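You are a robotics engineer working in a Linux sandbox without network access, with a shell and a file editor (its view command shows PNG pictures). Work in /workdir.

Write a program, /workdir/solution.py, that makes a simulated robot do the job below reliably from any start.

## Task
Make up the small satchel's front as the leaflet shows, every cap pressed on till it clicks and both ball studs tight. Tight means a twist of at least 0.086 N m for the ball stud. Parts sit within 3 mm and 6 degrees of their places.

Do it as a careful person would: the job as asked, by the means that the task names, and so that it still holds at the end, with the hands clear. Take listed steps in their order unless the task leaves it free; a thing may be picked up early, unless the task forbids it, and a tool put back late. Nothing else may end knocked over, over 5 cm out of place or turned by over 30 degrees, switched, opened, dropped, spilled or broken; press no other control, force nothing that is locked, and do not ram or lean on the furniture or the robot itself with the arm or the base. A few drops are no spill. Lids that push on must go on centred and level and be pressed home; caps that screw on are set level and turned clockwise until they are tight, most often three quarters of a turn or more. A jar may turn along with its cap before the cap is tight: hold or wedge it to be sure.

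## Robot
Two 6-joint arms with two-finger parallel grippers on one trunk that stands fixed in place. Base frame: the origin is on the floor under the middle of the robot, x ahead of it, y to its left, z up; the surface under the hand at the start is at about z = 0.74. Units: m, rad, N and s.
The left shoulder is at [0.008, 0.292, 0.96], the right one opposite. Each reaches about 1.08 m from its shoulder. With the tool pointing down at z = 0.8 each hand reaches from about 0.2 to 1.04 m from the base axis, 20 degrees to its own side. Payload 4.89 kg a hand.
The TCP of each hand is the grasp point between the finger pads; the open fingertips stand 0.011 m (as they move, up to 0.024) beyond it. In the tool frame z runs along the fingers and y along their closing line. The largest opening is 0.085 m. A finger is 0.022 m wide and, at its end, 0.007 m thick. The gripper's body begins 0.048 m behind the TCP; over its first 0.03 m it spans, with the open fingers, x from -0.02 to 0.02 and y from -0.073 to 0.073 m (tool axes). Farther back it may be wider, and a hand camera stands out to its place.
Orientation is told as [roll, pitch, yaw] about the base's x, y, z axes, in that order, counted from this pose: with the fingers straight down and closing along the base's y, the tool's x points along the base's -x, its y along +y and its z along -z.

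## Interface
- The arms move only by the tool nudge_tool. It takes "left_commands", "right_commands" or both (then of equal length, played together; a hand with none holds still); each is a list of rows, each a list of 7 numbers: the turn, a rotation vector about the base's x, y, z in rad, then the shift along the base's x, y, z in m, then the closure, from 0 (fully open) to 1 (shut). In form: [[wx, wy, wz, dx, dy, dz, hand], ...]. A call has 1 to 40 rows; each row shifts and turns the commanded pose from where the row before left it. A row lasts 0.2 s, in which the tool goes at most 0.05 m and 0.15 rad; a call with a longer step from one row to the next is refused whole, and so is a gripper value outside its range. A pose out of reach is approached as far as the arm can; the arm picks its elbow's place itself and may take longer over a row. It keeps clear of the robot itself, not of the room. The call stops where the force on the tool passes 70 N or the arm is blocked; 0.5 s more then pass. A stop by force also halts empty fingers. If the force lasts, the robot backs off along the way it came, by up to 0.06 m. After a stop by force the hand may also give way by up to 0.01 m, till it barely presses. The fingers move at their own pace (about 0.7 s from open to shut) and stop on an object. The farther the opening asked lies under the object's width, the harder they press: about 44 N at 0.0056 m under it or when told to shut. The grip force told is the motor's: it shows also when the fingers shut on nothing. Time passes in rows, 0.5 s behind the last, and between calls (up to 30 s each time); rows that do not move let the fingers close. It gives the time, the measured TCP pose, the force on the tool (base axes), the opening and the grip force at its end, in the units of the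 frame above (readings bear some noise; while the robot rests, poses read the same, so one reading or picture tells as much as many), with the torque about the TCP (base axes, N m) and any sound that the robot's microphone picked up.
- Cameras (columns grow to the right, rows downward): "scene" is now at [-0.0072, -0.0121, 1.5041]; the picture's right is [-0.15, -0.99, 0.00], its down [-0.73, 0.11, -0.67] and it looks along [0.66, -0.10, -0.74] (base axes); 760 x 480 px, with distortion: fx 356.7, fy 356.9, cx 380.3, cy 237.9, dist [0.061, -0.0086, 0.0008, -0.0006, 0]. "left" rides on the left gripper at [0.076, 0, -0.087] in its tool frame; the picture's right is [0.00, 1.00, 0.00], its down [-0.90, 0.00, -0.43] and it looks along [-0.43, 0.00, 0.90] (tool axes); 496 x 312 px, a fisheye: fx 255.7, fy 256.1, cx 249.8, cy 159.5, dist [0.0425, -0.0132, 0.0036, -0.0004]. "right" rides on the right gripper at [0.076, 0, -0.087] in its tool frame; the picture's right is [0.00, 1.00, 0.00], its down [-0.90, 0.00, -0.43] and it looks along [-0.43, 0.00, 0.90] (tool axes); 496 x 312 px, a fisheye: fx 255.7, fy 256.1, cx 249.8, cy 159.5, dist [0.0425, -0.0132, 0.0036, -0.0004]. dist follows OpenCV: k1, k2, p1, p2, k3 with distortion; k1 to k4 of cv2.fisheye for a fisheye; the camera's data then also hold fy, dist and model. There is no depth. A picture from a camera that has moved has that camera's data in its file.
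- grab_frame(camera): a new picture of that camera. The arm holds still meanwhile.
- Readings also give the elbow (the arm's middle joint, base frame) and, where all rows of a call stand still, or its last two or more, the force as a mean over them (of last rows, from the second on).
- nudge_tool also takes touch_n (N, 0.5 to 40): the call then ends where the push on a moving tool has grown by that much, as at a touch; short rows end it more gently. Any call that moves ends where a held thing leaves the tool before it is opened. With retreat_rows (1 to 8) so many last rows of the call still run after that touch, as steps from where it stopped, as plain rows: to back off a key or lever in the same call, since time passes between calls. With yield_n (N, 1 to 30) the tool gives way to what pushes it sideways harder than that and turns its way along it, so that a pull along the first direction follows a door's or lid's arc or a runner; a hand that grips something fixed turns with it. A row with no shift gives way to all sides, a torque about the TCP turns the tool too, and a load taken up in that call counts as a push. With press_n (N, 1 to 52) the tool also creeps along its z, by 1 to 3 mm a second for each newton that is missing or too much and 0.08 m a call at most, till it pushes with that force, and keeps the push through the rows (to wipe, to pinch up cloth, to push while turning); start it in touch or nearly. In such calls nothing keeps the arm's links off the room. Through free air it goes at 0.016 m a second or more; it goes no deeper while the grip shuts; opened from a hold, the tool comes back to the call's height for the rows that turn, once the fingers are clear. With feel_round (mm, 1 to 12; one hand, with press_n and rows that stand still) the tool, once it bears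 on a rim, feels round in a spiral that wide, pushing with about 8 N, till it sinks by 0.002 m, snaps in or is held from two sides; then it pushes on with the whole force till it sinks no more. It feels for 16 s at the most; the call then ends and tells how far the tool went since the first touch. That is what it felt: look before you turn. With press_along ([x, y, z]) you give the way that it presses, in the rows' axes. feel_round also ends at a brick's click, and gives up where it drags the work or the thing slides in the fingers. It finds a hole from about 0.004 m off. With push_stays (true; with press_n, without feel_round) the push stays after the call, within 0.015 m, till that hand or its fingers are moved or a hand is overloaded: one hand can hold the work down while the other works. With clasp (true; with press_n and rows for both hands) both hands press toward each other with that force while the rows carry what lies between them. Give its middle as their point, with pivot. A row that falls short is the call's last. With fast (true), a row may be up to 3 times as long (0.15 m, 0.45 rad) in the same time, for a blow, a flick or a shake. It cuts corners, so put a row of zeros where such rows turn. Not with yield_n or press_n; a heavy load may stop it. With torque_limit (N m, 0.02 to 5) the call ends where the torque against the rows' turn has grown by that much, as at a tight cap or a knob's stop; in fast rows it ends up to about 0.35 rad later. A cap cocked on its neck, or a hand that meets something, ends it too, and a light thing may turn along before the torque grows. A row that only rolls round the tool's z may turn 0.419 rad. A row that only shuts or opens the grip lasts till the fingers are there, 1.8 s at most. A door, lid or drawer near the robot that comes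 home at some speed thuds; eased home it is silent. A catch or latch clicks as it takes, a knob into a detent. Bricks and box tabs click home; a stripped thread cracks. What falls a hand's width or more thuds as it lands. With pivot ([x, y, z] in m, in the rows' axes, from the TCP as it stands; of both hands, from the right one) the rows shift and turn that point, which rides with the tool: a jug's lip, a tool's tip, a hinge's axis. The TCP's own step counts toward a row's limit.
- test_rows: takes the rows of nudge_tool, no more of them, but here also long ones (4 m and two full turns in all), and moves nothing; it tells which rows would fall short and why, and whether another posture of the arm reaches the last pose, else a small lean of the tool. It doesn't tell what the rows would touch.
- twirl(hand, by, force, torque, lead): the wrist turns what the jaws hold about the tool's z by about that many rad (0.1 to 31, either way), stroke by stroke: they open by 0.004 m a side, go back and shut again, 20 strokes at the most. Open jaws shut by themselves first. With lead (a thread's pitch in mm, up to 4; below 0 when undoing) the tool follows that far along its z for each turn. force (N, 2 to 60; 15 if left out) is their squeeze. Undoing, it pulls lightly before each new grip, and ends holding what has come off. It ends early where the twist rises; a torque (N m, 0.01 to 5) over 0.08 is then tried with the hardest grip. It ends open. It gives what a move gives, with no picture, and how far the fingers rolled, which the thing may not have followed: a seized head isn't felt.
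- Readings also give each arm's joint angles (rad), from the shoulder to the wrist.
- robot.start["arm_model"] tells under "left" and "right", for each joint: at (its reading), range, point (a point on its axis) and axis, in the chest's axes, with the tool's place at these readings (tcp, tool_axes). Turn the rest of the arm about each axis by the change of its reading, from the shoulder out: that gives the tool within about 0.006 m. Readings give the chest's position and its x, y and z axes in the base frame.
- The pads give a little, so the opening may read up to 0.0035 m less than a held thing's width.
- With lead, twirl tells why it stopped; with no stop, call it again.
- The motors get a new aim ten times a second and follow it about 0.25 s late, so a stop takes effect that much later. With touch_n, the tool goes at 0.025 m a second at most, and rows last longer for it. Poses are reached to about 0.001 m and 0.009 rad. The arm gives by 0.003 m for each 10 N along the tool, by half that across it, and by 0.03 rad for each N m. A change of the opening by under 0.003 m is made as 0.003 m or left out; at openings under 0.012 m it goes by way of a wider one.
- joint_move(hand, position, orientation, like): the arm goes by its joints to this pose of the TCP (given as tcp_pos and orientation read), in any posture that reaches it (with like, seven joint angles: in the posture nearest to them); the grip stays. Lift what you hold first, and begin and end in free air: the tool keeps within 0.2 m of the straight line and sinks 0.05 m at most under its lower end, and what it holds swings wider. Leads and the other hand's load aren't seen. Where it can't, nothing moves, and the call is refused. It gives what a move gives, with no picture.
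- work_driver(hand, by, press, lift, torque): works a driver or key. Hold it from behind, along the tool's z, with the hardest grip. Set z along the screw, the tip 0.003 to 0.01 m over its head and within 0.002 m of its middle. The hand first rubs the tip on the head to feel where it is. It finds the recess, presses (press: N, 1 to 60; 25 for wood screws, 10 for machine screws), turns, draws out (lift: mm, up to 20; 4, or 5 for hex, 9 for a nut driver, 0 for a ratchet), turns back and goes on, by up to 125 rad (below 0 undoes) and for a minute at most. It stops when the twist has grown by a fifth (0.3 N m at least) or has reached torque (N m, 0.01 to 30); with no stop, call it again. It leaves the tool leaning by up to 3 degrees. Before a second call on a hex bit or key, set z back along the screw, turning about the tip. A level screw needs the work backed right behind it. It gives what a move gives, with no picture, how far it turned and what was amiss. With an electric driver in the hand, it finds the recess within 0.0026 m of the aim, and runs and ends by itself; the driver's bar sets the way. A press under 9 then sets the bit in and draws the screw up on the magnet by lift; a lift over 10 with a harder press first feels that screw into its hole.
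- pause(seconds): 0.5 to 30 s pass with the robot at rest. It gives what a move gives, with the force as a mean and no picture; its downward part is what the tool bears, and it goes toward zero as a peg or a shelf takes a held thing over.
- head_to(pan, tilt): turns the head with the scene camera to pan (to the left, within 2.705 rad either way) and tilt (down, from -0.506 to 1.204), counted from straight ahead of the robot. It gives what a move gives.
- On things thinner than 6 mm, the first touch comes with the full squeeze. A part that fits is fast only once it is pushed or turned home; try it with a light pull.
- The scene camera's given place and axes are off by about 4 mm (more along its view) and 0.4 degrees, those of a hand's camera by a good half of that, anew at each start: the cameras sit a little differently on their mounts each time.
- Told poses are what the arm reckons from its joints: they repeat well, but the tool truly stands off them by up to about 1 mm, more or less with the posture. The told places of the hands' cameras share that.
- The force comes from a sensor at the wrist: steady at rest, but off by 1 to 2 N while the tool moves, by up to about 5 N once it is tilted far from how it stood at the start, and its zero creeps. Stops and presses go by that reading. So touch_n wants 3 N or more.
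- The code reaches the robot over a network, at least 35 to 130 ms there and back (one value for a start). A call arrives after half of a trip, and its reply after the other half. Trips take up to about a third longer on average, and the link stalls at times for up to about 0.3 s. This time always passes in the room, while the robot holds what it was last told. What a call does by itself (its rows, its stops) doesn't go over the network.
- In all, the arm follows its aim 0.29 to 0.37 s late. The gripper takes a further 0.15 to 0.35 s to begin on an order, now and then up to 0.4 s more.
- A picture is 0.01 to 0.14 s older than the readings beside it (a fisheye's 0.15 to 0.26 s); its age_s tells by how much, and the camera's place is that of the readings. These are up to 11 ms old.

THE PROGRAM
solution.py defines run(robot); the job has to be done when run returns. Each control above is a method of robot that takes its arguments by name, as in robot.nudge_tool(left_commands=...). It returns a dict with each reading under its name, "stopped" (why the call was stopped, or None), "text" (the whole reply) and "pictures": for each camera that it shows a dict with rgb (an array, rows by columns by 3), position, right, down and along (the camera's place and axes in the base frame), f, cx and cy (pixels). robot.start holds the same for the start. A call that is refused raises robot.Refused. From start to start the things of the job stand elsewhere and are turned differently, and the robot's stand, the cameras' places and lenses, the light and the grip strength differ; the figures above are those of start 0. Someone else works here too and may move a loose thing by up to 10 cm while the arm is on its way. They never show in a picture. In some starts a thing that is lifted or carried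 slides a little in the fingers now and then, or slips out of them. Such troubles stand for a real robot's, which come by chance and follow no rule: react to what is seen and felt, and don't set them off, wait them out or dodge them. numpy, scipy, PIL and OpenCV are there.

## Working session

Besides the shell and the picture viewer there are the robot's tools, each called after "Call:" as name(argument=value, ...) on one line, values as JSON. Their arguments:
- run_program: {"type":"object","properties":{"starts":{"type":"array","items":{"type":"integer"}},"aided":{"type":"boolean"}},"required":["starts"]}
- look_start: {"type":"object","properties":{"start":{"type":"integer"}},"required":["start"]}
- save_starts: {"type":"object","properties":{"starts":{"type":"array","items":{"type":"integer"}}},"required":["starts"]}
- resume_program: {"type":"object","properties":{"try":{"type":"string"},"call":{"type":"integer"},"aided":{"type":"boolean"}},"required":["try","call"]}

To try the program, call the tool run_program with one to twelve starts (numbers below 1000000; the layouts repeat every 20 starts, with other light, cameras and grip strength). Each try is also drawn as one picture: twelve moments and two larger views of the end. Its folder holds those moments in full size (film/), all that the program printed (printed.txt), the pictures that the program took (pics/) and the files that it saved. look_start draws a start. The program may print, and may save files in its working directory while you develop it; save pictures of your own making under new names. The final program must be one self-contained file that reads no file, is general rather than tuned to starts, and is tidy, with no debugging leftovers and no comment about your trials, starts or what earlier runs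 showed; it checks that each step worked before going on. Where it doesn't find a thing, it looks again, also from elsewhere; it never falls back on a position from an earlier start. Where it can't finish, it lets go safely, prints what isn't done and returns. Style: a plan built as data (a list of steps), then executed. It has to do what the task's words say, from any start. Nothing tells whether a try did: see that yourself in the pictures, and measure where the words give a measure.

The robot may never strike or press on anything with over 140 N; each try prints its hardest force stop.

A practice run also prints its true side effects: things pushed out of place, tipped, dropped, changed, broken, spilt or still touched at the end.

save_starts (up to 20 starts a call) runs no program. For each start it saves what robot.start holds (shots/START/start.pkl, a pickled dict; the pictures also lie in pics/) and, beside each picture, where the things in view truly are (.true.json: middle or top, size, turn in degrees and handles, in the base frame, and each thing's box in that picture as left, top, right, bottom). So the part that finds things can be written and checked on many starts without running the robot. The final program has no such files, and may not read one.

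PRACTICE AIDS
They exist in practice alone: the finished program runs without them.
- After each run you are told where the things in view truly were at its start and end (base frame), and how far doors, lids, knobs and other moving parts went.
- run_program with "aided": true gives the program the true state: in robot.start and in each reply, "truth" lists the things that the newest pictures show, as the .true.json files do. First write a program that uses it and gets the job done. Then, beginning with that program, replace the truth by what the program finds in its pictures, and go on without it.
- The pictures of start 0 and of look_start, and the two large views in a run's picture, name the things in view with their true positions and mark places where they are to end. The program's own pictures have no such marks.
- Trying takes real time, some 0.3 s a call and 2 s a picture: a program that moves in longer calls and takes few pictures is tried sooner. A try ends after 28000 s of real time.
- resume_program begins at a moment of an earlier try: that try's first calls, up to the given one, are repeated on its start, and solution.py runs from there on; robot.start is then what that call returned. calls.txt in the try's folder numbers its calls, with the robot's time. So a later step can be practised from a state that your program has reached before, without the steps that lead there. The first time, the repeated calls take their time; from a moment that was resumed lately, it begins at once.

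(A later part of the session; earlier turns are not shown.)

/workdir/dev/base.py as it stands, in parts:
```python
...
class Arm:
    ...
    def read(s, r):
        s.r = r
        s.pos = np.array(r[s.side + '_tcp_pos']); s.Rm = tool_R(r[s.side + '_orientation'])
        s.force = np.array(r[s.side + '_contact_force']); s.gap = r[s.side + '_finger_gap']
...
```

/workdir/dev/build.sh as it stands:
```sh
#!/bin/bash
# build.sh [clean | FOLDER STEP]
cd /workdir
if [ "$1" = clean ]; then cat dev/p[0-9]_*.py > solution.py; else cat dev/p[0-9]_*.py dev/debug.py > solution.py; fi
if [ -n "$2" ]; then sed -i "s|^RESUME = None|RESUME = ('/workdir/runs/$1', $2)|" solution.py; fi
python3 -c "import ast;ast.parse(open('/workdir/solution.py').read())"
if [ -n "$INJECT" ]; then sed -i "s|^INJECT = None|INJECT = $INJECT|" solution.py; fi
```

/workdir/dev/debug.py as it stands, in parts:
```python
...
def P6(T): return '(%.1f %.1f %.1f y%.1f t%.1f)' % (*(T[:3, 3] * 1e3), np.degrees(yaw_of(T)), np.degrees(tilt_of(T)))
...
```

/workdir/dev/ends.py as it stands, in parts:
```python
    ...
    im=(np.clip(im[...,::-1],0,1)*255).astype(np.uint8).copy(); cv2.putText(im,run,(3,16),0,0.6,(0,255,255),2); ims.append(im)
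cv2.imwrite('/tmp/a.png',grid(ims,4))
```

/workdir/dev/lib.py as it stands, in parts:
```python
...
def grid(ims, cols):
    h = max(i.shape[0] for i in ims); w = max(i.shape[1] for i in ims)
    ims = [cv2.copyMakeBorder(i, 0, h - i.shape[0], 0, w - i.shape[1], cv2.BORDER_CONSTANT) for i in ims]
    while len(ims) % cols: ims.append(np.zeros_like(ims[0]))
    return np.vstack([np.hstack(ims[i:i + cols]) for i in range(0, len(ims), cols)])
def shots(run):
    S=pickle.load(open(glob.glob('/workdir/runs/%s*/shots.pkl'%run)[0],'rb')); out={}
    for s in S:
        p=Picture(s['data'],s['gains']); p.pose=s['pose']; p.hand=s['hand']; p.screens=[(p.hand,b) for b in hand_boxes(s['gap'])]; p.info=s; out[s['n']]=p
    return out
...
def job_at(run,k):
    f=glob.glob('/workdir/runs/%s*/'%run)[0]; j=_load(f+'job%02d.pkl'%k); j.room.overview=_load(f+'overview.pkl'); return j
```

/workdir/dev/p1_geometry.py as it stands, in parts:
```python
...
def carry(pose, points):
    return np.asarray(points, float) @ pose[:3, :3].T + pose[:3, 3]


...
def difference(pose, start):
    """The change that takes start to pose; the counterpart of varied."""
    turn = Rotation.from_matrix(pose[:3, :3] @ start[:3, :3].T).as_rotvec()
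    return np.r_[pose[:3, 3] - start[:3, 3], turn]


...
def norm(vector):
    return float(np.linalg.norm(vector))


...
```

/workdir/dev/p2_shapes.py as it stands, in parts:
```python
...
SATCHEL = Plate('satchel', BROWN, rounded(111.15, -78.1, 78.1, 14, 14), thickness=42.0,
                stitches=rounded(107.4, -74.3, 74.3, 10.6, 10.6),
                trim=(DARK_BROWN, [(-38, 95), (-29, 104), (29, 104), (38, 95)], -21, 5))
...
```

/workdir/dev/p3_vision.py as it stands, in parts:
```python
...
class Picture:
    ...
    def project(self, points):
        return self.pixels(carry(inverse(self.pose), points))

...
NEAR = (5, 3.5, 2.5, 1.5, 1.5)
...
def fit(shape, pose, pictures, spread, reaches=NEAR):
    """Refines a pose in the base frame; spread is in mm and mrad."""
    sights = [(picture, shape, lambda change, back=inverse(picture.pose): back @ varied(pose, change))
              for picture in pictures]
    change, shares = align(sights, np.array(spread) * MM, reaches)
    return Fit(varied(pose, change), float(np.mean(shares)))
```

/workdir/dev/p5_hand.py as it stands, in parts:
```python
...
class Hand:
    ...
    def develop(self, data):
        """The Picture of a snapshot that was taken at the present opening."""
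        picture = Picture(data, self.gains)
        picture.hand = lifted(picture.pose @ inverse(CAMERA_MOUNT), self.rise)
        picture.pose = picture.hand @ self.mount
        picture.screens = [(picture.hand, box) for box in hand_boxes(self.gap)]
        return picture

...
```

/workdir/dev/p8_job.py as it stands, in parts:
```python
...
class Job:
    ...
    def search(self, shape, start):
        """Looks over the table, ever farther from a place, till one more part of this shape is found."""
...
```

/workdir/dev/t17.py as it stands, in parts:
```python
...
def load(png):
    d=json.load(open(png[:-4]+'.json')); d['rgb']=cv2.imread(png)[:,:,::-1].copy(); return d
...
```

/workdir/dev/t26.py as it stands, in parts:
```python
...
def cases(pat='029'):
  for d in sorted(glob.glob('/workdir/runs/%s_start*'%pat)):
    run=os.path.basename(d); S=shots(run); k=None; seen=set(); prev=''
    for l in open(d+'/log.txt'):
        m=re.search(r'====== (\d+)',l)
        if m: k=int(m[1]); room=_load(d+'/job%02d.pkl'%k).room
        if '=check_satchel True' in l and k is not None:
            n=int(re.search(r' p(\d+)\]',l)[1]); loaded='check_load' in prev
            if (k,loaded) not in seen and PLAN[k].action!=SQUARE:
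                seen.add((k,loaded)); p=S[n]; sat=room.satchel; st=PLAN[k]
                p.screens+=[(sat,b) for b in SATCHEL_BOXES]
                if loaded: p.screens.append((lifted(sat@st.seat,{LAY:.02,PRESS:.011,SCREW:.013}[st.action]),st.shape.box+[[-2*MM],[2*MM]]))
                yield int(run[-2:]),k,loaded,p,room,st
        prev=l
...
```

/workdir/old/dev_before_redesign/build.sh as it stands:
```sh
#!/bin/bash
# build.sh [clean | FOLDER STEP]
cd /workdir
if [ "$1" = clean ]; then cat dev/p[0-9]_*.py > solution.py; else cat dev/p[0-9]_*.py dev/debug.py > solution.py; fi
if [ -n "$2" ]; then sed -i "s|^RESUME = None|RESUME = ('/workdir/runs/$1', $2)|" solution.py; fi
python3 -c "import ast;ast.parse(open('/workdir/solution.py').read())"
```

```bash
cd /workdir; grep -n "!!" runs/030_start58/log.txt | cut -c1-150; n=$(grep -n "slipped" runs/030_start58/log.txt | head -1 | cut -d: -f1); sed -n "$((n-6)),$((n+62))p" runs/030_start58/log.txt | cut -c1-190; cat dev/mc.sh; ls dev/t1[5-9].py; head -c 1800 dev/t16.py
```

```text
67:[  64  167.0 p20]  !! put_on Trouble a part slipped from the right hand
94:[ 124  283.6 p43]  !! pick Trouble the rivet cap is not where it was
108:[ 142  317.3 p50]  !! pick Trouble the rivet cap is not where it was
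121:[ 160  353.2 p57]  !! pick Trouble the rivet cap is not where it was
[  56  150.1 p19]  pick Move right rivet cap(632.9 -505.4 755.0 y0.0 t0.0) s0.62 c0.0 hand(632.9 -505.4 780.3 y0.0 t0.0) -> (507.3 -186.5 811.3 y5.2 t0.0) final
[  58  156.0 p20]   judged in spotted rivet cap(632.9 -504.5 755.1 y0.0 t0.0) s0.66 col 1.00 d [-0.01  0.98  0.06 -0.    0.    0.  ]
[  61  161.1 p20]   =feel 0.6 xy [ 0.28 -0.09] F[0.3 0.4 0.2] (4,)
[  62  162.7 p20]   =set_gap asked 7.8 gap 13.6 grip 26 F[0.2 0.1 0.4]
[  63  164.2 p20]  put_on press the rivet cap at (-89.2, -44.1) mm (-89.2 -44.1 4.0 y15.0 t0.0)
[  64  167.0 p20]      > nudge_tool [] stopped in row 11 (right hand): the held thing left the tool; the commanded pose is now the measured one {}
[  64  167.0 p20]  !! put_on Trouble a part slipped from the right hand
[  65  168.1 p20]  =set_gap asked 14.4 gap 14.3 grip 0 F[ 0.8 -0.6  0.1]
[  66  169.2 p20]  search rivet cap [ 541.88 -276.15  840.32]
[  72  176.9 p23]   =strays cpu 77
          rivet cap(540.1 -239.3 746.8 y0.0 t180.0) s0.70
[  72  176.9 p23]   inspect rivet cap(540.1 -239.3 746.8 y0.0 t180.0) s0.70
[  78  192.2 p26]    =strays cpu 80
          rivet cap(540.0 -239.5 746.8 y0.0 t180.0) s0.58
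[  78  192.2 p26]  =choose Drag right rivet cap(540.0 -239.5 746.8 y0.0 t180.0) s0.58 c2.9 hand(538.1 -250.6 769.5 y80.2 t8.0) way [-18.78  -6.89   0.  ] cpu 84
[  78  192.2 p26]  drag Drag right rivet cap(540.0 -239.5 746.8 y0.0 t180.0) s0.58 c2.9 hand(538.1 -250.6 769.5 y80.2 t8.0) way [-18.78  -6.89   0.  ]
[  81  205.0 p26]   =feel 8.6 xy [ 0.02 -0.46] F[ 0.7 -0.4  1.2] ()
[  83  208.7 p26]   refind_satchel
[  93  223.9 p31]   inspect rivet cap(521.2 -246.4 746.8 y0.0 t180.0) s0.58
[ 100  235.2 p34]    =strays cpu 91
          rivet cap(540.1 -237.2 746.9 y-106.3 t90.0) s0.37
[ 100  235.2 p34]  =choose Drag right rivet cap(540.1 -237.2 746.9 y-106.3 t90.0) s0.37 c1.8 hand(539.1 -240.4 777.8 y80.1 t0.0) way [-18.78  -6.89   0.  ] cpu 92
[ 100  235.2 p34]  drag Drag right rivet cap(540.1 -237.2 746.9 y-106.3 t90.0) s0.37 c1.8 hand(539.1 -240.4 777.8 y80.1 t0.0) way [-18.78  -6.89   0.  ]
[ 103  246.0 p34]   =feel 1.4 xy [-0.08  0.2 ] F[0.7 0.4 0.7] ()
[ 105  249.7 p34]   refind_satchel
[ 115  264.9 p39]   inspect rivet cap(521.3 -244.0 746.9 y-106.3 t90.0) s0.37
[ 121  274.1 p42]    =strays cpu 99
          rivet cap(524.1 -244.6 746.8 y0.0 t180.0) s0.60
[ 121  274.1 p42]  =choose Move right rivet cap(524.1 -244.6 746.8 y0.0 t180.0) s0.60 c30.5 hand(524.1 -261.9 759.9 y-90.0 t68.0) -> (379.1 -78.7 764.3 y30.0 t48.0) STAGE lean 68 part(395.9 
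[ 121  274.1 p42]  pick Move right rivet cap(524.1 -244.6 746.8 y0.0 t180.0) s0.60 c30.5 hand(524.1 -261.9 759.9 y-90.0 t68.0) -> (379.1 -78.7 764.3 y30.0 t48.0) STAGE lean 68 part(395.9 -69
[ 124  283.6 p43]   judged in spotted rivet cap(523.3 -244.5 747.0 y0.0 t180.0) s0.12 col 0.20 d [-0.84  0.18  0.21  0.   -0.   -0.  ]
[ 124  283.6 p43]   follow_board rivet cap(524.1 -244.6 746.8 y0.0 t180.0) s0.60
[ 124  283.6 p43]   =follow_board False [array([594.98, 118.92, 748.  ]), array([ 671.74, -446.45,  748.  ])]
[ 124  283.6 p43]  !! pick Trouble the rivet cap is not where it was
[ 125  285.3 p43]  =set_gap asked 29.9 gap 30.1 grip 0 F[ 3.3 -1.3  0.9]
[ 126  287.0 p43]  search rivet cap [ 523.78 -261.6   784.88]
[ 132  295.3 p46]   =strays cpu 105
          rivet cap(524.3 -244.7 746.8 y0.0 t180.0) s0.56
          rivet cap(745.9 -433.0 755.0 y0.0 t0.0) s0.24
[ 132  295.3 p46]   inspect rivet cap(524.3 -244.7 746.8 y0.0 t180.0) s0.56
[ 139  309.3 p49]    =strays cpu 108
          rivet cap(524.0 -244.8 746.8 y0.0 t180.0) s0.58
[ 139  309.3 p49]  =choose Move right rivet cap(524.0 -244.8 746.8 y0.0 t180.0) s0.58 c32.7 hand(516.5 -257.7 762.3 y-120.0 t60.0) -> (379.0 -78.8 764.3 y30.0 t48.0) STAGE lean 60 part(395.7
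[ 139  309.3 p49]  pick Move right rivet cap(524.0 -244.8 746.8 y0.0 t180.0) s0.58 c32.7 hand(516.5 -257.7 762.3 y-120.0 t60.0) -> (379.0 -78.8 764.3 y30.0 t48.0) STAGE lean 60 part(395.7 -6
[ 142  317.3 p50]   judged in spotted rivet cap(523.8 -244.2 746.9 y0.0 t180.0) s0.05 col 0.08 d [-0.16  0.58  0.11  0.   -0.   -0.  ]
[ 142  317.3 p50]   follow_board rivet cap(524.0 -244.8 746.8 y0.0 t180.0) s0.58
[ 142  317.3 p50]   =follow_board False [array([594.98, 118.92, 748.  ]), array([ 671.74, -446.45,  748.  ])]
[ 142  317.3 p50]  !! pick Trouble the rivet cap is not where it was
[ 143  318.9 p50]  =set_gap asked 29.6 gap 29.5 grip 0 F[2.3 0.3 0.6]
[ 144  320.7 p50]  search rivet cap [ 516.09 -256.97  786.92]
[ 150  329.5 p53]   =strays cpu 115
          rivet cap(524.4 -244.9 746.8 y-0.0 t180.0) s0.73
[ 150  329.5 p53]   inspect rivet cap(524.4 -244.9 746.8 y-0.0 t180.0) s0.73
[ 157  344.4 p56]    =strays cpu 118
          rivet cap(523.9 -244.7 746.8 y0.0 t180.0) s0.57
[ 157  344.4 p56]  =choose Move right rivet cap(523.9 -244.7 746.8 y0.0 t180.0) s0.57 c33.7 hand(523.9 -254.6 765.5 y-90.0 t45.0) -> (378.9 -78.8 764.3 y30.0 t48.0) STAGE lean 45 part(395.6 
[ 157  344.4 p56]  pick Move right rivet cap(523.9 -244.7 746.8 y0.0 t180.0) s0.57 c33.7 hand(523.9 -254.6 765.5 y-90.0 t45.0) -> (378.9 -78.8 764.3 y30.0 t48.0) STAGE lean 45 part(395.6 -69
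[ 160  353.2 p57]   judged in spotted rivet cap(524.0 -244.8 746.9 y0.0 t180.0) s0.00 col 0.00 d [ 0.13 -0.06  0.14  0.    0.   -0.  ]
[ 160  353.2 p57]   follow_board rivet cap(523.9 -244.7 746.8 y0.0 t180.0) s0.57
[ 160  353.2 p57]   =follow_board False [array([594.98, 118.92, 748.  ]), array([ 671.74, -446.45,  748.  ])]
[ 160  353.2 p57]  !! pick Trouble the rivet cap is not where it was
[ 161  354.9 p57]  =set_gap asked 29.9 gap 30.1 grip 0 F[ 2.6 -0.6  0.6]
[ 162  356.6 p57]  search rivet cap [ 524.01 -254.43  790.68]
[ 168  364.6 p60]   =strays cpu 130
          rivet cap(524.3 -244.8 746.8 y0.0 t180.0) s0.69
[ 168  364.6 p60]   inspect rivet cap(524.3 -244.8 746.8 y0.0 t180.0) s0.69
[ 175  381.9 p63]    =strays cpu 132
          rivet cap(524.0 -244.7 746.8 y0.0 t180.0) s0.61
[ 175  381.9 p63]  =choose Move right rivet cap(524.0 -244.7 746.8 y0.0 t180.0) s0.61 c33.7 hand(521.1 -255.3 765.0 y75.0 t48.0) -> (420.6 -67.5 764.8 y-0.0 t45.0) STAGE lean -48 part(401.9 
cd /workdir; export OMP_NUM_THREADS=1 OPENBLAS_NUM_THREADS=1
for s in 1 2 3 4; do python3 dev/t15.py $s ${1:-30} & done; wait
python3 - <<'P'
exec(open('/workdir/dev/lib.py').read())
R=sum((pickle.load(open('/tmp/mc%d.pkl'%s,'rb')) for s in (1,2,3,4)),[]); ims=[]
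print(len(R),'max time',max(r[4] for r in R),'mean',np.mean([r[4] for r in R]))
for n,k,out,im,t in R:
    if any('DRAG' in o or 'FAIL' in o for o in out) or len(out)>3: print(n,k,' | '.join(o[:34] for o in out),'%.0fs'%t); ims.append(im)
cv2.imwrite('pics/cases.png',grid(ims[:20],5))
P
dev/t15.py
dev/t16.py
dev/t17.py
dev/t18.py
dev/t19.py
exec(open('/workdir/dev/t7.py').read().split("if __name__")[0])
ims=[]
for n in (20,21,22,23,24,25,26,27,28,29,31,33,36,37,39):
    j=make(n); room=j.room; room.note_stands(); v=room.overview; p=v.pictures[0]; sp=room.free_spots(None)
    g=np.stack(np.meshgrid(0.8-0.004*np.arange(160),0.55-0.004*np.arange(290),TABLE,indexing='ij'),-1)[:,:,0]
    im=(np.clip(sample(p.rgb,p.project(g)),0,1)[:,:,::-1]*255).astype(np.uint8).copy(); im[~p.shows(g)]=0
    for s,c in zip(sp,((0,0,255),(255,0,0))): cv2.circle(im,(int((0.55-s[1])/0.004),int((0.8-s[0])/0.004)),int(0.06/0.004),c,1)
    cv2.putText(im,str(n),(3,14),0,0.5,(0,255,0),1); ims.append(im)
    room.loose=[t for t in room.loose if t.shape is not RIVET_CAP]+[Thing(RIVET_CAP,level(sp[0],1.0)@RIVET_CAP.rest(180),1,True)]
    print(n,np.round(sp[0][:2]*1e3),np.round(sp[1][:2]*1e3),' | '.join(play(j,PLAN[2]))[:70],flush=True)
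cv2.imwrite('pics/cases.png',grid(ims,4))
```

```bash
cd /workdir; export OMP_NUM_THREADS=1 OPENBLAS_NUM_THREADS=1; python3 - <<'E'
import glob,re,pickle
import numpy as np
rows=[]
for f in sorted(glob.glob('runs/02[89]_*/log.txt')+glob.glob('runs/030_*/log.txt')):
    L=open(f).read().splitlines()
    for i,l in enumerate(L):
        if 'judged in check_load' in l and 'judged in check_load' in L[i+1]:
            m=re.search(r'p(\d+)\].*check_load (.*)\((.*)\) s([\d.]+) col ([\d.]+) d \[(.*)\]',l); m2=re.search(r's([\d.]+) col ([\d.]+) d \[(.*)\]',L[i+1])
            fe=next((re.search(r'=feel (\S+)',x)[1] for x in L[i+2:i+6] if '=feel' in x),'nan')
            rows.append((f.split('/')[1],int(m[1]),m[2],float(m[4]),np.array(m[6].split(),float),float(m2[1]),np.array(m2[3].split(),float),float(fe)))
pickle.dump(rows,open('/tmp/rows.pkl','wb'))
for name in sorted({r[2] for r in rows}):
    R=[r for r in rows if r[2]==name]
    s=np.array([r[3] for r in R]); fe=np.array([r[7] for r in R])
    print(name,len(R),'score',np.percentile(s,[0,5,25,50,95]).round(2),'feel',np.nanpercentile(fe,[0,5,25,50,75,95,100]).round(1))
    med=np.nanmedian(fe)
    for r in R:
        if r[3]<0.45 or np.linalg.norm(r[4][:3])>1.8 or abs(r[7]-med)>1.5 or r[5]>r[3]+0.08:
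            if 'start50' in r[0] and name=='cat badge': continue
            print('    ',r[0],r[1],r[3],r[4][:3],np.round(r[4][3:]),r[5],r[6][:3],r[7])
E
```

```text
ball stud 54 score [0.15 0.22 0.49 0.55 0.64] feel [ 2.6  4.3  4.7  5.   5.5 10.2 12.1]
     029_start47 99 0.15 [-1.11 -0.47  0.01] [-0.  0. -0.] 0.21 [-1.32 -2.36 -0.14] 12.1
     029_start47 100 0.5 [-2.09  0.03 -0.14] [ 0. -0. -0.] 0.6 [-1.7   0.18 -0.8 ] 10.4
     029_start47 101 0.62 [-0.11  0.15 -0.1 ] [-0. -0.  0.] 0.64 [ 0.17  0.12 -0.52] 10.1
     029_start48 127 0.54 [ 0.49 -0.15  0.11] [ 0.  0. -0.] 0.66 [-0.61 -0.19  1.19] 6.3
     029_start48 145 0.59 [0.07 0.12 0.14] [-0.  0.  0.] 0.67 [-0.51  0.16  0.95] 5.1
     029_start49 79 0.24 [ 1.2  -0.41  0.04] [ 0.  0. -0.] 0.34 [-1.47 -0.1  -0.2 ] 4.5
     029_start49 126 0.38 [-0.02  0.56 -0.03] [ 0. -0. -0.] 0.39 [ 0.11  0.49 -0.23] 4.7
     029_start51 94 0.42 [-0.03 -0.   -0.  ] [ 0. -0. -0.] 0.43 [-0.01  0.02 -0.  ] 4.6
     030_start58 134 0.47 [1.19 0.34 0.1 ] [ 0.  0. -0.] 0.51 [0.91 0.33 0.6 ] 2.6
     030_start61 90 0.5 [ 0.55 -0.38  0.05] [ 0.  0. -0.] 0.65 [-0.8  -0.54  1.42] 6.8
     030_start62 122 0.62 [ 1.05 -0.1   0.12] [-0.  0.  0.] 0.71 [ 0.26 -0.12  0.95] 6.0
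     030_start62 133 0.37 [-0.01 -0.81  0.02] [-0.  0.  0.] 0.38 [-0.11 -0.87  0.15] 12.0
     030_start62 134 0.21 [-1.33  0.46 -0.04] [-0.  0. -0.] 0.23 [-1.7  -2.41  0.14] nan
     030_start62 135 0.19 [-0.86  0.7   0.  ] [-0.  0. -0.] 0.19 [-0.06 -1.72 -0.05] nan
     030_start62 136 0.22 [-0.07  0.12  0.02] [-0. -0. -0.] 0.28 [-2.74 -3.37 -0.07] nan
     030_start67 90 0.51 [ 0.03 -0.64 -0.08] [ 0. -0.  0.] 0.3 [ 0.7  -2.31 -0.15] 7.4
cat badge 42 score [0.36 0.5  0.62 0.66 0.73] feel [ 1.2  1.3  2.   2.8 10.3 10.6 10.8]
     029_start52 27 0.36 [-0.12 -0.28  0.03] [ 0. -4. -3.] 0.36 [-0.09 -0.28 -0.01] 2.6
     030_start63 27 0.67 [ 0.16 -0.42 -0.06] [-10.  -4.   3.] 0.68 [ 0.23 -0.42 -0.17] 1.2
closing strap 48 score [0.44 0.46 0.52 0.6  0.77] feel [0.6 0.8 1.1 1.2 1.4 1.5 1.8]
     030_start63 39 0.44 [ 0.48  0.01 -0.16] [-1. -3.  1.] 0.44 [ 0.53  0.02 -0.3 ] 1.5
eye cap 48 score [0.41 0.47 0.59 0.66 0.82] feel [1.9 2.1 2.4 2.6 2.8 3.  3.1]
     029_start51 33 0.44 [ 0.02  0.79 -0.04] [ 0.  0. -0.] 0.43 [ 0.56  1.13 -0.29] 2.0
     030_start59 36 0.41 [-0.75 -1.03 -0.02] [0. 0. 0.] 0.41 [-0.72 -1.12 -0.16] 2.7
     030_start67 33 0.43 [-0.09  0.13 -0.05] [ 0.  0. -0.] 0.44 [ 0.19  0.14 -0.46] 2.9
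flap panel 24 score [0.7  0.72 0.76 0.78 0.82] feel [ 1.1  1.2  1.8  2.3  2.7  3.2 14. ]
     029_start52 15 0.76 [ 0.58  0.74 -0.28] [-3.  1. -4.] 0.76 [ 0.6   0.74 -0.29] 14.0
nose cap 31 score [0.38 0.41 0.64 0.73 0.88] feel [2.  2.  2.5 2.8 2.9 4.7 5.7]
     029_start50 67 0.4 [-0.25 -0.01 -0.07] [ 0.  0. -0.] 0.41 [ 0.09 -0.   -0.43] 2.8
     029_start51 30 0.42 [-0.13 -0.35 -0.  ] [ 0. -0. -0.] 0.42 [-0.13 -0.35 -0.  ] 2.0
     030_start65 30 0.77 [-0.13 -0.05 -0.13] [ 0.  0. -0.] 0.81 [ 0.66 -0.06 -0.72] 5.7
     030_start65 36 0.77 [ 0.15  0.01 -0.11] [ 0.  0. -0.] 0.81 [ 0.88 -0.03 -0.68] 5.0
     030_start66 30 0.38 [-0.31  0.32 -0.02] [ 0. -0. -0.] 0.38 [-0.26  0.33 -0.13] 2.5
pocket panel 24 score [0.67 0.67 0.7  0.78 0.85] feel [1.1 1.5 1.8 2.2 2.5 3.1 4.2]
     029_start57 18 0.7 [-0.46  0.43  0.43] [-6. -1. -1.] 0.77 [-0.69  0.41  1.13] 4.2
ring tab 53 score [0.03 0.35 0.43 0.51 0.62] feel [ 0.9  1.4  1.9  2.2  2.7  7.2 10.1]
     029_start47 45 0.44 [-0.1   0.09  0.15] [-1. -5.  4.] 0.49 [-0.47  0.14  0.62] 2.4
     029_start47 48 0.03 [ 0.14 -0.04  0.01] [ 0. -0.  1.] 0.51 [-3.9  -0.31 -1.18] nan
     029_start47 49 0.54 [ 0.02 -0.06 -0.06] [ 1.  0. -0.] 0.54 [ 0.16 -0.04 -0.29] 10.1
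     029_start48 96 0.43 [-0.42  0.25  0.04] [-1. -1.  1.] 0.42 [-0.55  0.23  0.24] 2.3
     029_start49 45 0.34 [-0.13 -0.03  0.1 ] [  2.  -4. -12.] 0.36 [-0.46  0.17  0.58] 2.9
     029_start49 48 0.36 [-0.36 -0.13  0.12] [ 1. -4. -4.] 0.39 [-0.7  -0.12  0.45] 3.2
     029_start50 85 0.43 [-0.02 -0.42  0.12] [-0. -4.  1.] 0.43 [-0.21 -0.41  0.36] 1.7
     029_start52 45 0.59 [-0.51 -0.31  0.13] [ 1. -4. -2.] 0.6 [-0.82 -0.27  0.54] 10.0
     029_start56 53 0.41 [-0.31 -0.36  0.19] [-2. -6. 10.] 0.44 [-0.64 -0.34  0.66] nan
     029_start56 54 0.42 [-0.14 -0.04  0.12] [-1. -3.  5.] 0.44 [-0.44 -0.01  0.53] 3.0
     029_start56 57 0.12 [1.89 0.3  0.02] [2. 1. 1.] 0.15 [ 3.47 -0.17 -1.56] nan
     029_start57 49 0.59 [-0.2  -0.03  0.04] [ 5. -1. -4.] 0.63 [-0.35 -0.02  0.11] 9.2
     030_start62 59 0.42 [-0.21 -0.13  0.19] [ 9.  1. -4.] 0.45 [-0.22 -0.25  0.24] 2.2
     030_start62 62 0.39 [-0.14 -0.01  0.09] [ 3. -1.  5.] 0.39 [-0.14 -0.14  0.25] 1.9
     030_start65 51 0.41 [-0.38 -0.14  0.09] [-0. -1. -0.] 0.42 [-0.82 -0.15  0.64] 2.1
     030_start65 54 0.38 [0.4  0.53 0.07] [ 1. -2. -6.] 0.4 [0.25 0.53 0.25] 1.9
     030_start66 48 0.4 [-0.29  0.11  0.15] [-3. -5. 10.] 0.42 [-0.5   0.14  0.41] 3.1
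     030_start68 50 0.38 [-0.25 -0.    0.19] [-1. -5.  3.] 0.4 [-0.68  0.06  0.78] 3.0
     030_start69 45 0.4 [0.03 0.37 0.18] [ 1. -6. -6.] 0.44 [-0.39  0.37  0.66] 3.2
rivet cap 152 score [0.   0.37 0.52 0.61 0.75] feel [1.2 2.  2.3 2.5 2.8 3.1 5.4]
     029_start46 59 0.39 [-0.17  0.11  0.01] [ 0. -0.  0.] 0.41 [ 1.14 -0.68 -0.08] 2.5
     029_start47 55 0.37 [-0.04 -0.86  0.01] [ 0. -0. -0.] 0.39 [ 1.63 -2.88 -0.07] 2.4
     029_start49 51 0.38 [0.61 0.33 0.02] [ 0. -0.  0.] 0.26 [ 1.04 -2.23 -0.03] 2.2
     029_start49 54 0.35 [ 1.11 -0.11  0.  ] [-0.  0.  0.] 0.36 [ 1.01 -1.94 -0.12] 2.2
     029_start50 88 0.32 [ 0.01 -0.16  0.02] [-0. -0. -0.] 0.27 [ 1.79 -1.74 -0.01] 2.8
     029_start51 51 0.42 [ 0.02 -0.15 -0.  ] [0. 0. 0.] 0.15 [ 2.58 -2.41  0.04] 2.6
     029_start53 59 0.41 [ 0.68 -0.17  0.03] [-0. -0.  0.] 0.36 [ 1.65 -0.1   0.26] 2.4
     030_start58 111 0.42 [0.15 0.51 0.02] [ 0. -0. -0.] 0.49 [0.87 0.14 0.21] 2.5
     030_start59 59 0.43 [ 0.69 -0.26  0.02] [ 0. -0.  0.] 0.43 [ 0.64 -0.23  0.08] 2.1
     030_start59 64 0.33 [ 0.54 -0.05  0.  ] [ 0. -0.  0.] 0.3 [ 1.32 -1.41 -0.06] 2.7
     030_start60 51 0.56 [-0.   -0.14  0.05] [ 0. -0. -0.] 0.48 [ 1.78 -1.88  0.08] 5.3
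     030_start60 54 0.44 [ 0.05 -0.04  0.03] [-0. -0. -0.] 0.46 [ 2.69 -1.68  0.11] 2.6
     030_start61 51 0.43 [0.44 0.08 0.02] [ 0. -0. -0.] 0.36 [ 0.72 -2.65  0.02] 2.8
     030_start62 73 0.0 [-1.95  0.46 -0.03] [-0. -0. -0.] 0.0 [-2.03  0.39 -0.02] nan
     030_start64 70 0.44 [ 0.02 -0.11  0.01] [ 0. -0.  0.] 0.29 [ 3.28 -2.36  0.2 ] 2.4
     030_start65 57 0.34 [ 0.44 -0.06 -0.01] [ 0.  0. -0.] 0.33 [ 1.38 -1.83 -0.01] 2.3
     030_start65 60 0.4 [ 1.22 -0.78  0.01] [0. 0. 0.] 0.38 [ 1.68 -0.64 -0.06] 5.4
     030_start65 66 0.37 [ 0.26 -0.13  0.01] [-0. -0. -0.] 0.33 [-0.15 -2.61  0.01] 2.7
     030_start66 54 0.39 [ 0.19 -0.09 -0.  ] [-0.  0.  0.] 0.38 [ 0.24 -0.11 -0.05] 2.9
     030_start67 54 0.43 [0.06 0.12 0.  ] [-0. -0. -0.] 0.37 [ 2.96 -1.64  0.09] 2.3
     030_start68 56 0.32 [0.33 0.19 0.01] [ 0. -0. -0.] 0.21 [ 4.25 -1.6   0.06] 2.7
     030_start68 64 0.41 [ 0.18  0.44 -0.01] [0. 0. 0.] 0.25 [ 0.74 -2.42  0.04] 2.9
     030_start68 69 0.37 [ 0.51 -0.21  0.02] [ 0.  0. -0.] 0.41 [ 2.07 -1.6   0.12] 1.2
     030_start68 84 0.24 [ 0.7  -1.29  0.  ] [-0.  0.  0.] 0.46 [ 0.55 -2.19 -0.08] 4.5
     030_start69 51 0.42 [ 0.12 -0.5   0.02] [ 0. -0. -0.] 0.33 [ 1.28 -2.74 -0.08] 2.1
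silver concho 46 score [0.48 0.57 0.67 0.73 0.79] feel [0.3 0.8 1.1 1.7 2.3 3.2 3.6]
     029_start49 70 0.61 [-0.05  0.2   0.07] [-0. -0.  0.] 0.61 [-0.29  0.12  0.32] 3.6
     030_start62 113 0.76 [0.08 0.56 0.1 ] [-0. -0. -0.] 0.76 [-0.12  0.56  0.38] 3.3
     030_start65 79 0.67 [-0.37 -0.01  0.08] [ 0.  0. -0.] 0.68 [-0.51 -0.17  0.39] 3.4
     030_start65 82 0.48 [ 2.12 -0.41  0.03] [ 0. -0.  0.] 0.48 [ 2.12 -0.42  0.07] 1.5
```

```bash
cd /workdir; export OMP_NUM_THREADS=1 OPENBLAS_NUM_THREADS=1; python3 - <<'E'
exec(open('/workdir/dev/lib.py').read())
ims=[]
for run,pics in (('030_start62',(122,133,73)),('029_start47',(99,100,101,45,48)),('030_start67',(90,)),('029_start49',(79,126)),('030_start61',(90,)),('030_start58',(134,)),('029_start56',(54,57)),('030_start65',(30,60)),('030_start68',(69,))):
    S=shots(run)
    for i in pics:
        p=S[i]; u,v=p.project(carry(p.hand,(0,0,-0.016)))
        im=cv2.resize(cv2.getRectSubPix((np.clip(p.rgb*1.15,0,1)[:,:,::-1]*255).astype(np.uint8),(76,104),(float(u),float(v))),None,fx=3.3,fy=3.3,interpolation=cv2.INTER_CUBIC); cv2.putText(im,run[1:3]+'/'+run[-2:]+'/'+str(i),(3,16),0,0.55,(0,255,0),2); ims.append(im)
cv2.imwrite('/tmp/a.png',grid(ims,6))
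S=shots('030_start58'); ims=[]
for i in (43,50,57,64,54,55):
    p=S[i]; u,v=p.project(np.array([524,-244.7,744])*1e-3)
    ims.append(cv2.resize(cv2.getRectSubPix((np.clip(p.rgb*1.15,0,1)[:,:,::-1]*255).astype(np.uint8),(130,110),(float(u),float(v))),None,fx=3,fy=3,interpolation=cv2.INTER_CUBIC))
cv2.imwrite('/tmp/b.png',grid(ims,3))
E
```

```text
(no output)
```

View /tmp/a.png

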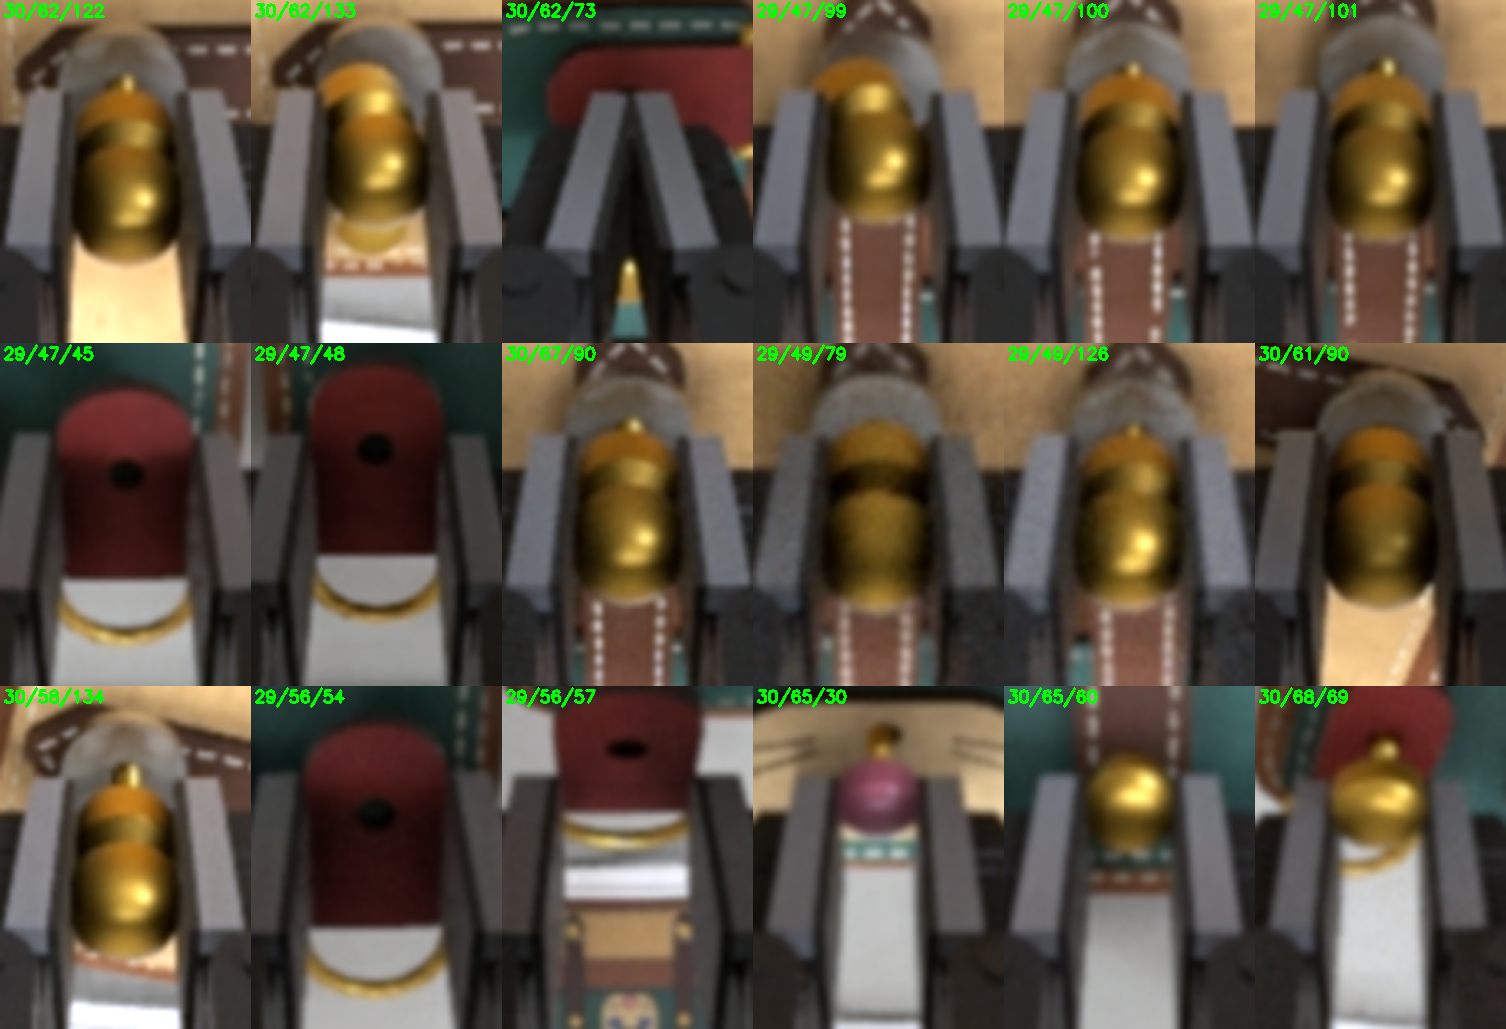

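View /tmp/b.png

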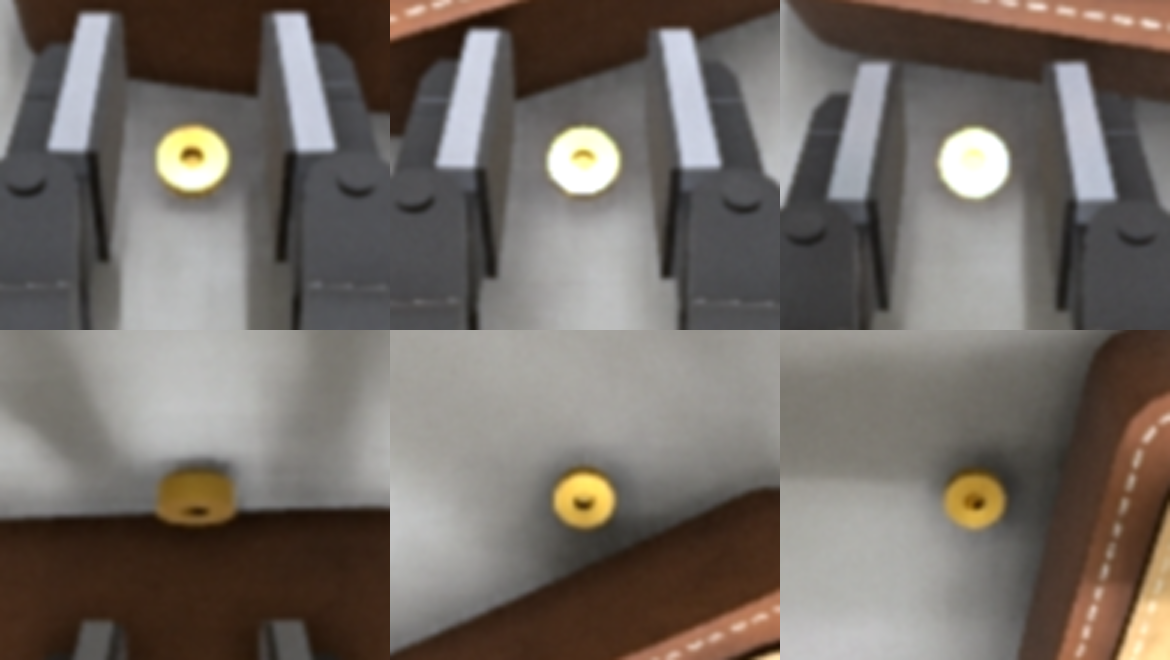

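```bash
cd /workdir; cp solution.py old/sol_030_debug.py; cat > solution.py <<'E'
import numpy as np
def run(robot):
    np.set_printoptions(precision=2,suppress=True)
    r=robot.start
    def show(t,r): print(t,np.array(r['right_tcp_pos'])*1e3,np.array(r['right_contact_force']),np.array(r['right_moment']),r['right_finger_gap'],r.get('stopped'))
    show('start',r); c=1-0.0105/0.085
    for i in range(2): show('pause',robot.pause(seconds=1))
    for i in range(7):
        show('up',robot.nudge_tool(right_commands=[[0,0,0,0,0,0.003,c]]+[[0,0,0,0,0,0,c]]*5))
        show('  pause',robot.pause(seconds=1))
        if i in (2,4,6): robot.grab_frame(camera='right')
    for i in range(2):
        show('down',robot.nudge_tool(right_commands=[[0,0,0,0,0,-0.002,c]]*16,touch_n=4))
        show('  pause',robot.pause(seconds=1))
    robot.grab_frame(camera='right')
    for i in range(4): show('  pause',robot.pause(seconds=1))
E
```

```text
(no output)
```

Call:
resume_program(try="030_start62", call=564)

```text
start 62: the program ran to its end; ended at 1346 s after 28 calls; force stops 0; side effects: satchel stud is still touched; picture: runs/031_start62/film.png
truly, at the start (base frame, m): small satchel middle [0.667, -0.069, 0.77], turned 0.0 degrees; pocket panel middle [0.577, 0.181, 0.759], turned -79.0 degrees; flap panel middle [0.666, 0.198, 0.759], turned -79.0 degrees; cat badge middle [0.766, 0.219, 0.759], turned -79.0 degrees; closing strap middle [0.63, -0.241, 0.759], turned -89.0 degrees; ring tab middle [0.753, 0.296, 0.759], turned -79.0 degrees; silver concho middle [0.674, -0.337, 0.757], turned -89.0 degrees; closing strap middle [0.63, -0.29, 0.759], turned -89.0 degrees; ring tab middle [0.784, 0.143, 0.759], turned -79.0 degrees; silver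 concho middle [0.675, -0.382, 0.757], turned -89.0 degrees; ball stud middle [0.719, -0.337, 0.768], turned -89.0 degrees; ball stud middle [0.781, -0.397, 0.748], turned -16.0 degrees; rivet cap middle [0.539, -0.339, 0.758], turned -89.0 degrees; rivet cap middle [0.54, -0.384, 0.758], turned -89.0 degrees; rivet cap middle [0.54, -0.429, 0.758], turned -89.0 degrees; rivet cap middle [0.584, -0.338, 0.758], turned -89.0 degrees
truly, at the end (base frame, m): small satchel middle [0.665, -0.069, 0.77], turned -1.0 degrees; pocket panel middle [0.664, -0.126, 0.784], turned -1.0 degrees; flap panel middle [0.666, -0.044, 0.784], turned 0.0 degrees; cat badge middle [0.665, -0.042, 0.788], turned -1.0 degrees; closing strap middle [0.612, -0.087, 0.788], turned -1.0 degrees; ring tab middle [0.754, -0.027, 0.788], turned -1.0 degrees; silver concho middle [0.718, -0.13, 0.792], turned -90.0 degrees; closing strap middle [0.72, -0.088, 0.788], turned -1.0 degrees; ring tab middle [0.577, -0.026, 0.788], turned -5.0 degrees; silver concho middle [0.61, -0.129, 0.792], turned -45.0 degrees; ball stud middle [0.61, -0.129, 0.807], turned -112.0 degrees; ball stud middle [0.718, -0.13, 0.811], turned 99.0 degrees; rivet cap middle [0.576, -0.037, 0.794], turned -35.0 degrees; rivet cap middle [0.754, -0.039, 0.794], turned -90.0 degrees; rivet cap middle [0.611, -0.037, 0.794], turned -67.0 degrees; rivet cap middle [0.753, -0.131, 0.79], turned -90.0 degrees
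start [ 718.9 -130.3  830.7] [-1.  -0.5  0.5] [-0.03 -0.22 -0.01] 0.0163 stopped in row 4 (right hand): the force on the tool changed by as much as was asked; the commanded pose now lies on the row's line, as far along as the tool got
pause [ 718.9 -130.3  830.7] [-1.1  0.2  0.6] [-0.06 -0.18 -0.01] 0.0163 None
pause [ 718.9 -130.3  830.7] [-1.5 -0.1  0.3] [-0.02 -0.25 -0.01] 0.0163 None
up [ 717.9 -130.3  833.7] [-1.4 -0.2 -0.5] [ 0.04 -0.18  0.  ] 0.0163 None
  pause [ 717.9 -130.3  833.7] [-1.4 -0.2 -0.5] [ 0.03 -0.19 -0.01] 0.0163 None
up [ 718.  -130.2  836.4] [-1.3 -0.1 -0.4] [ 0.02 -0.17  0.  ] 0.0163 None
  pause [ 718.  -130.2  836.4] [-1.4  0.  -0.6] [ 0.   -0.18  0.01] 0.0163 None
up [ 717.9 -130.4  839.5] [-0.7  0.1  0.2] [-0.02 -0.1  -0.01] 0.0163 None
  pause [ 717.9 -130.4  839.5] [-0.8  0.2 -0.2] [-0.03 -0.11 -0.01] 0.0163 None
up [ 718.7 -130.4  842.2] [-1.2 -0.1 -0.7] [ 0.04 -0.16 -0.01] 0.0163 None
  pause [ 718.7 -130.4  842.2] [-1.4 -0.4 -0.5] [ 0.06 -0.16  0.  ] 0.0163 None
up [ 718.2 -130.3  845.6] [-1.5 -0.2  0. ] [ 0.03 -0.2  -0.01] 0.0163 None
  pause [ 718.1 -130.3  845.7] [-1.5 -0.4 -0.2] [ 0.08 -0.2  -0.01] 0.0163 None
up [ 718.2 -130.2  848.7] [-1.7 -0.2 -0.4] [ 0.03 -0.21 -0.02] 0.0163 None
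  pause [ 718.3 -130.2  848.8] [-1.9 -0.1 -0.1] [ 0.03 -0.25 -0.02] 0.0163 None
up [ 718.4 -130.3  851.6] [-1.5 -0.1  0.3] [ 0.02 -0.19 -0.01] 0.0163 None
  pause [ 718.4 -130.3  851.6] [-1.3 -0.1  0.2] [ 0.02 -0.17 -0.01] 0.0163 None
down [ 718.3 -130.4  830.5] [-1.2 -0.2  1.2] [ 0.02 -0.18 -0.01] 0.0163 stopped in row 13 (right hand): the force on the tool changed by as much as was asked; the commanded pose now lies on the row's line, as far along as the tool got
  pause [ 718.3 -130.4  830.5] [-1.3 -0.1  0.8] [ 0.01 -0.19 -0.02] 0.0163 None
down [ 718.3 -130.4  830.5] [-1.2  0.4  1. ] [-0.06 -0.18 -0.01] 0.0163 stopped in row 3 (right hand): the force on the tool changed by as much as was asked; the commanded pose now lies on the row's line, as far along as the tool got
  pause [ 718.3 -130.4  830.5] [-1.2 -0.3  0.8] [ 0.04 -0.19 -0.02] 0.0163 None
  pause [ 718.3 -130.4  830.5] [-1.3 -0.1  0.8] [ 0.02 -0.2  -0.01] 0.0163 None
  pause [ 718.3 -130.4  830.5] [-1.6 -0.2  0.6] [ 0.02 -0.25  0.  ] 0.0163 None
  pause [ 718.3 -130.4  830.5] [-1.6  0.2  0.6] [-0.02 -0.21 -0.02] 0.0163 None
  pause [ 718.3 -130.4  830.5] [-1.4  0.1  0.7] [-0.02 -0.2  -0.02] 0.0163 None
```

```bash
cd /workdir; export OMP_NUM_THREADS=1 OPENBLAS_NUM_THREADS=1; dev/build.sh; ls runs/031_start62/pics | tail -8; grep -n -A22 "p47\].*pick Move\|p47\] *pick" runs/029_start47/log.txt | cut -c1-170 | head -30; python3 - <<'E'
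exec(open('/workdir/dev/lib.py').read())
import re
from PIL import Image
j=job_at('030_start62',21); h=[h for h in j.hands if h.side=='right'][0]; h.gap=0.0163
for f in sorted(glob.glob('runs/031_start62/pics/*right.png'))[-5:]:
    d=json.load(open(f.replace('.png','.json'))); d['rgb']=np.array(Image.open(f).convert('RGB'))
    p=h.develop(d)
    a,b=(fit(SATCHEL,j.room.satchel,[p],[2,2,0.3,0,0,10],r) for r in (NEAR[2:],NEAR))
    print(f[-16:],P6(p.hand),round(a.share,2),difference(a.pose,j.room.satchel)*1e3,round(b.share,2),difference(b.pose,j.room.satchel)*1e3)
# drift over the descent
import collections
D=collections.defaultdict(list)
for f in sorted(glob.glob('runs/029_*/log.txt')+glob.glob('runs/030_*/log.txt')):
    L=open(f).read().splitlines()
    for i,l in enumerate(L):
        if '=check_satchel' in l and '=feel' in L[i+1] and 'check_load' in L[i-1]:
            name=re.search(r'check_load (.*)\(',L[i-2])[1]; m=re.search(r'=feel (\S+) xy \[(.*?)\]',L[i+1]); D[name].append([float(m[1]),np.linalg.norm(np.array(m[2].split(),float))])
for k,v in D.items(): print(k,len(v),np.percentile(np.array(v)[:,1],[50,90,100]))
E
```

```text
623_right.json
623_right.png
628_right.json
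628_right.png
633_right.json
633_right.png
638_right.json
638_right.png
cs/623_right.png (719.0 -130.8 839.9 y-0.2 t0.2) 0.71 [-1.61  0.39  0.18  0.    0.   -9.88] 0.71 [-1.62  0.39  0.18  0.    0.   -9.86]
cs/628_right.png (719.2 -130.8 846.2 y-0.2 t0.2) 0.68 [-1.77  0.48  0.14 -0.    0.   -9.87] 0.68 [-1.77  0.48  0.14 -0.    0.   -9.87]
cs/633_right.png (719.3 -131.0 851.8 y-0.2 t0.2) 0.67 [-1.86  0.26 -0.08 -0.    0.   -9.56] 0.67 [-2.03  0.26 -0.08 -0.    0.   -9.6 ]
cs/638_right.png (718.9 -130.9 831.3 y-0.2 t0.2) 0.7 [-1.74  0.72  0.4   0.    0.   -7.85] 0.7 [-1.74  0.72  0.4   0.    0.   -7.86]
flap panel 23 [0.33 0.67 0.69]
pocket panel 24 [0.46 0.72 0.92]
rivet cap 146 [0.37 0.68 1.26]
cat badge 39 [0.43 0.8  1.63]
nose cap 25 [0.28 0.45 0.57]
eye cap 48 [0.33 0.63 0.86]
closing strap 48 [0.49 0.84 1.08]
ring tab 48 [0.38 0.66 0.83]
silver concho 46 [0.44 0.76 1.31]
ball stud 51 [0.41 0.62 0.8 ]
```

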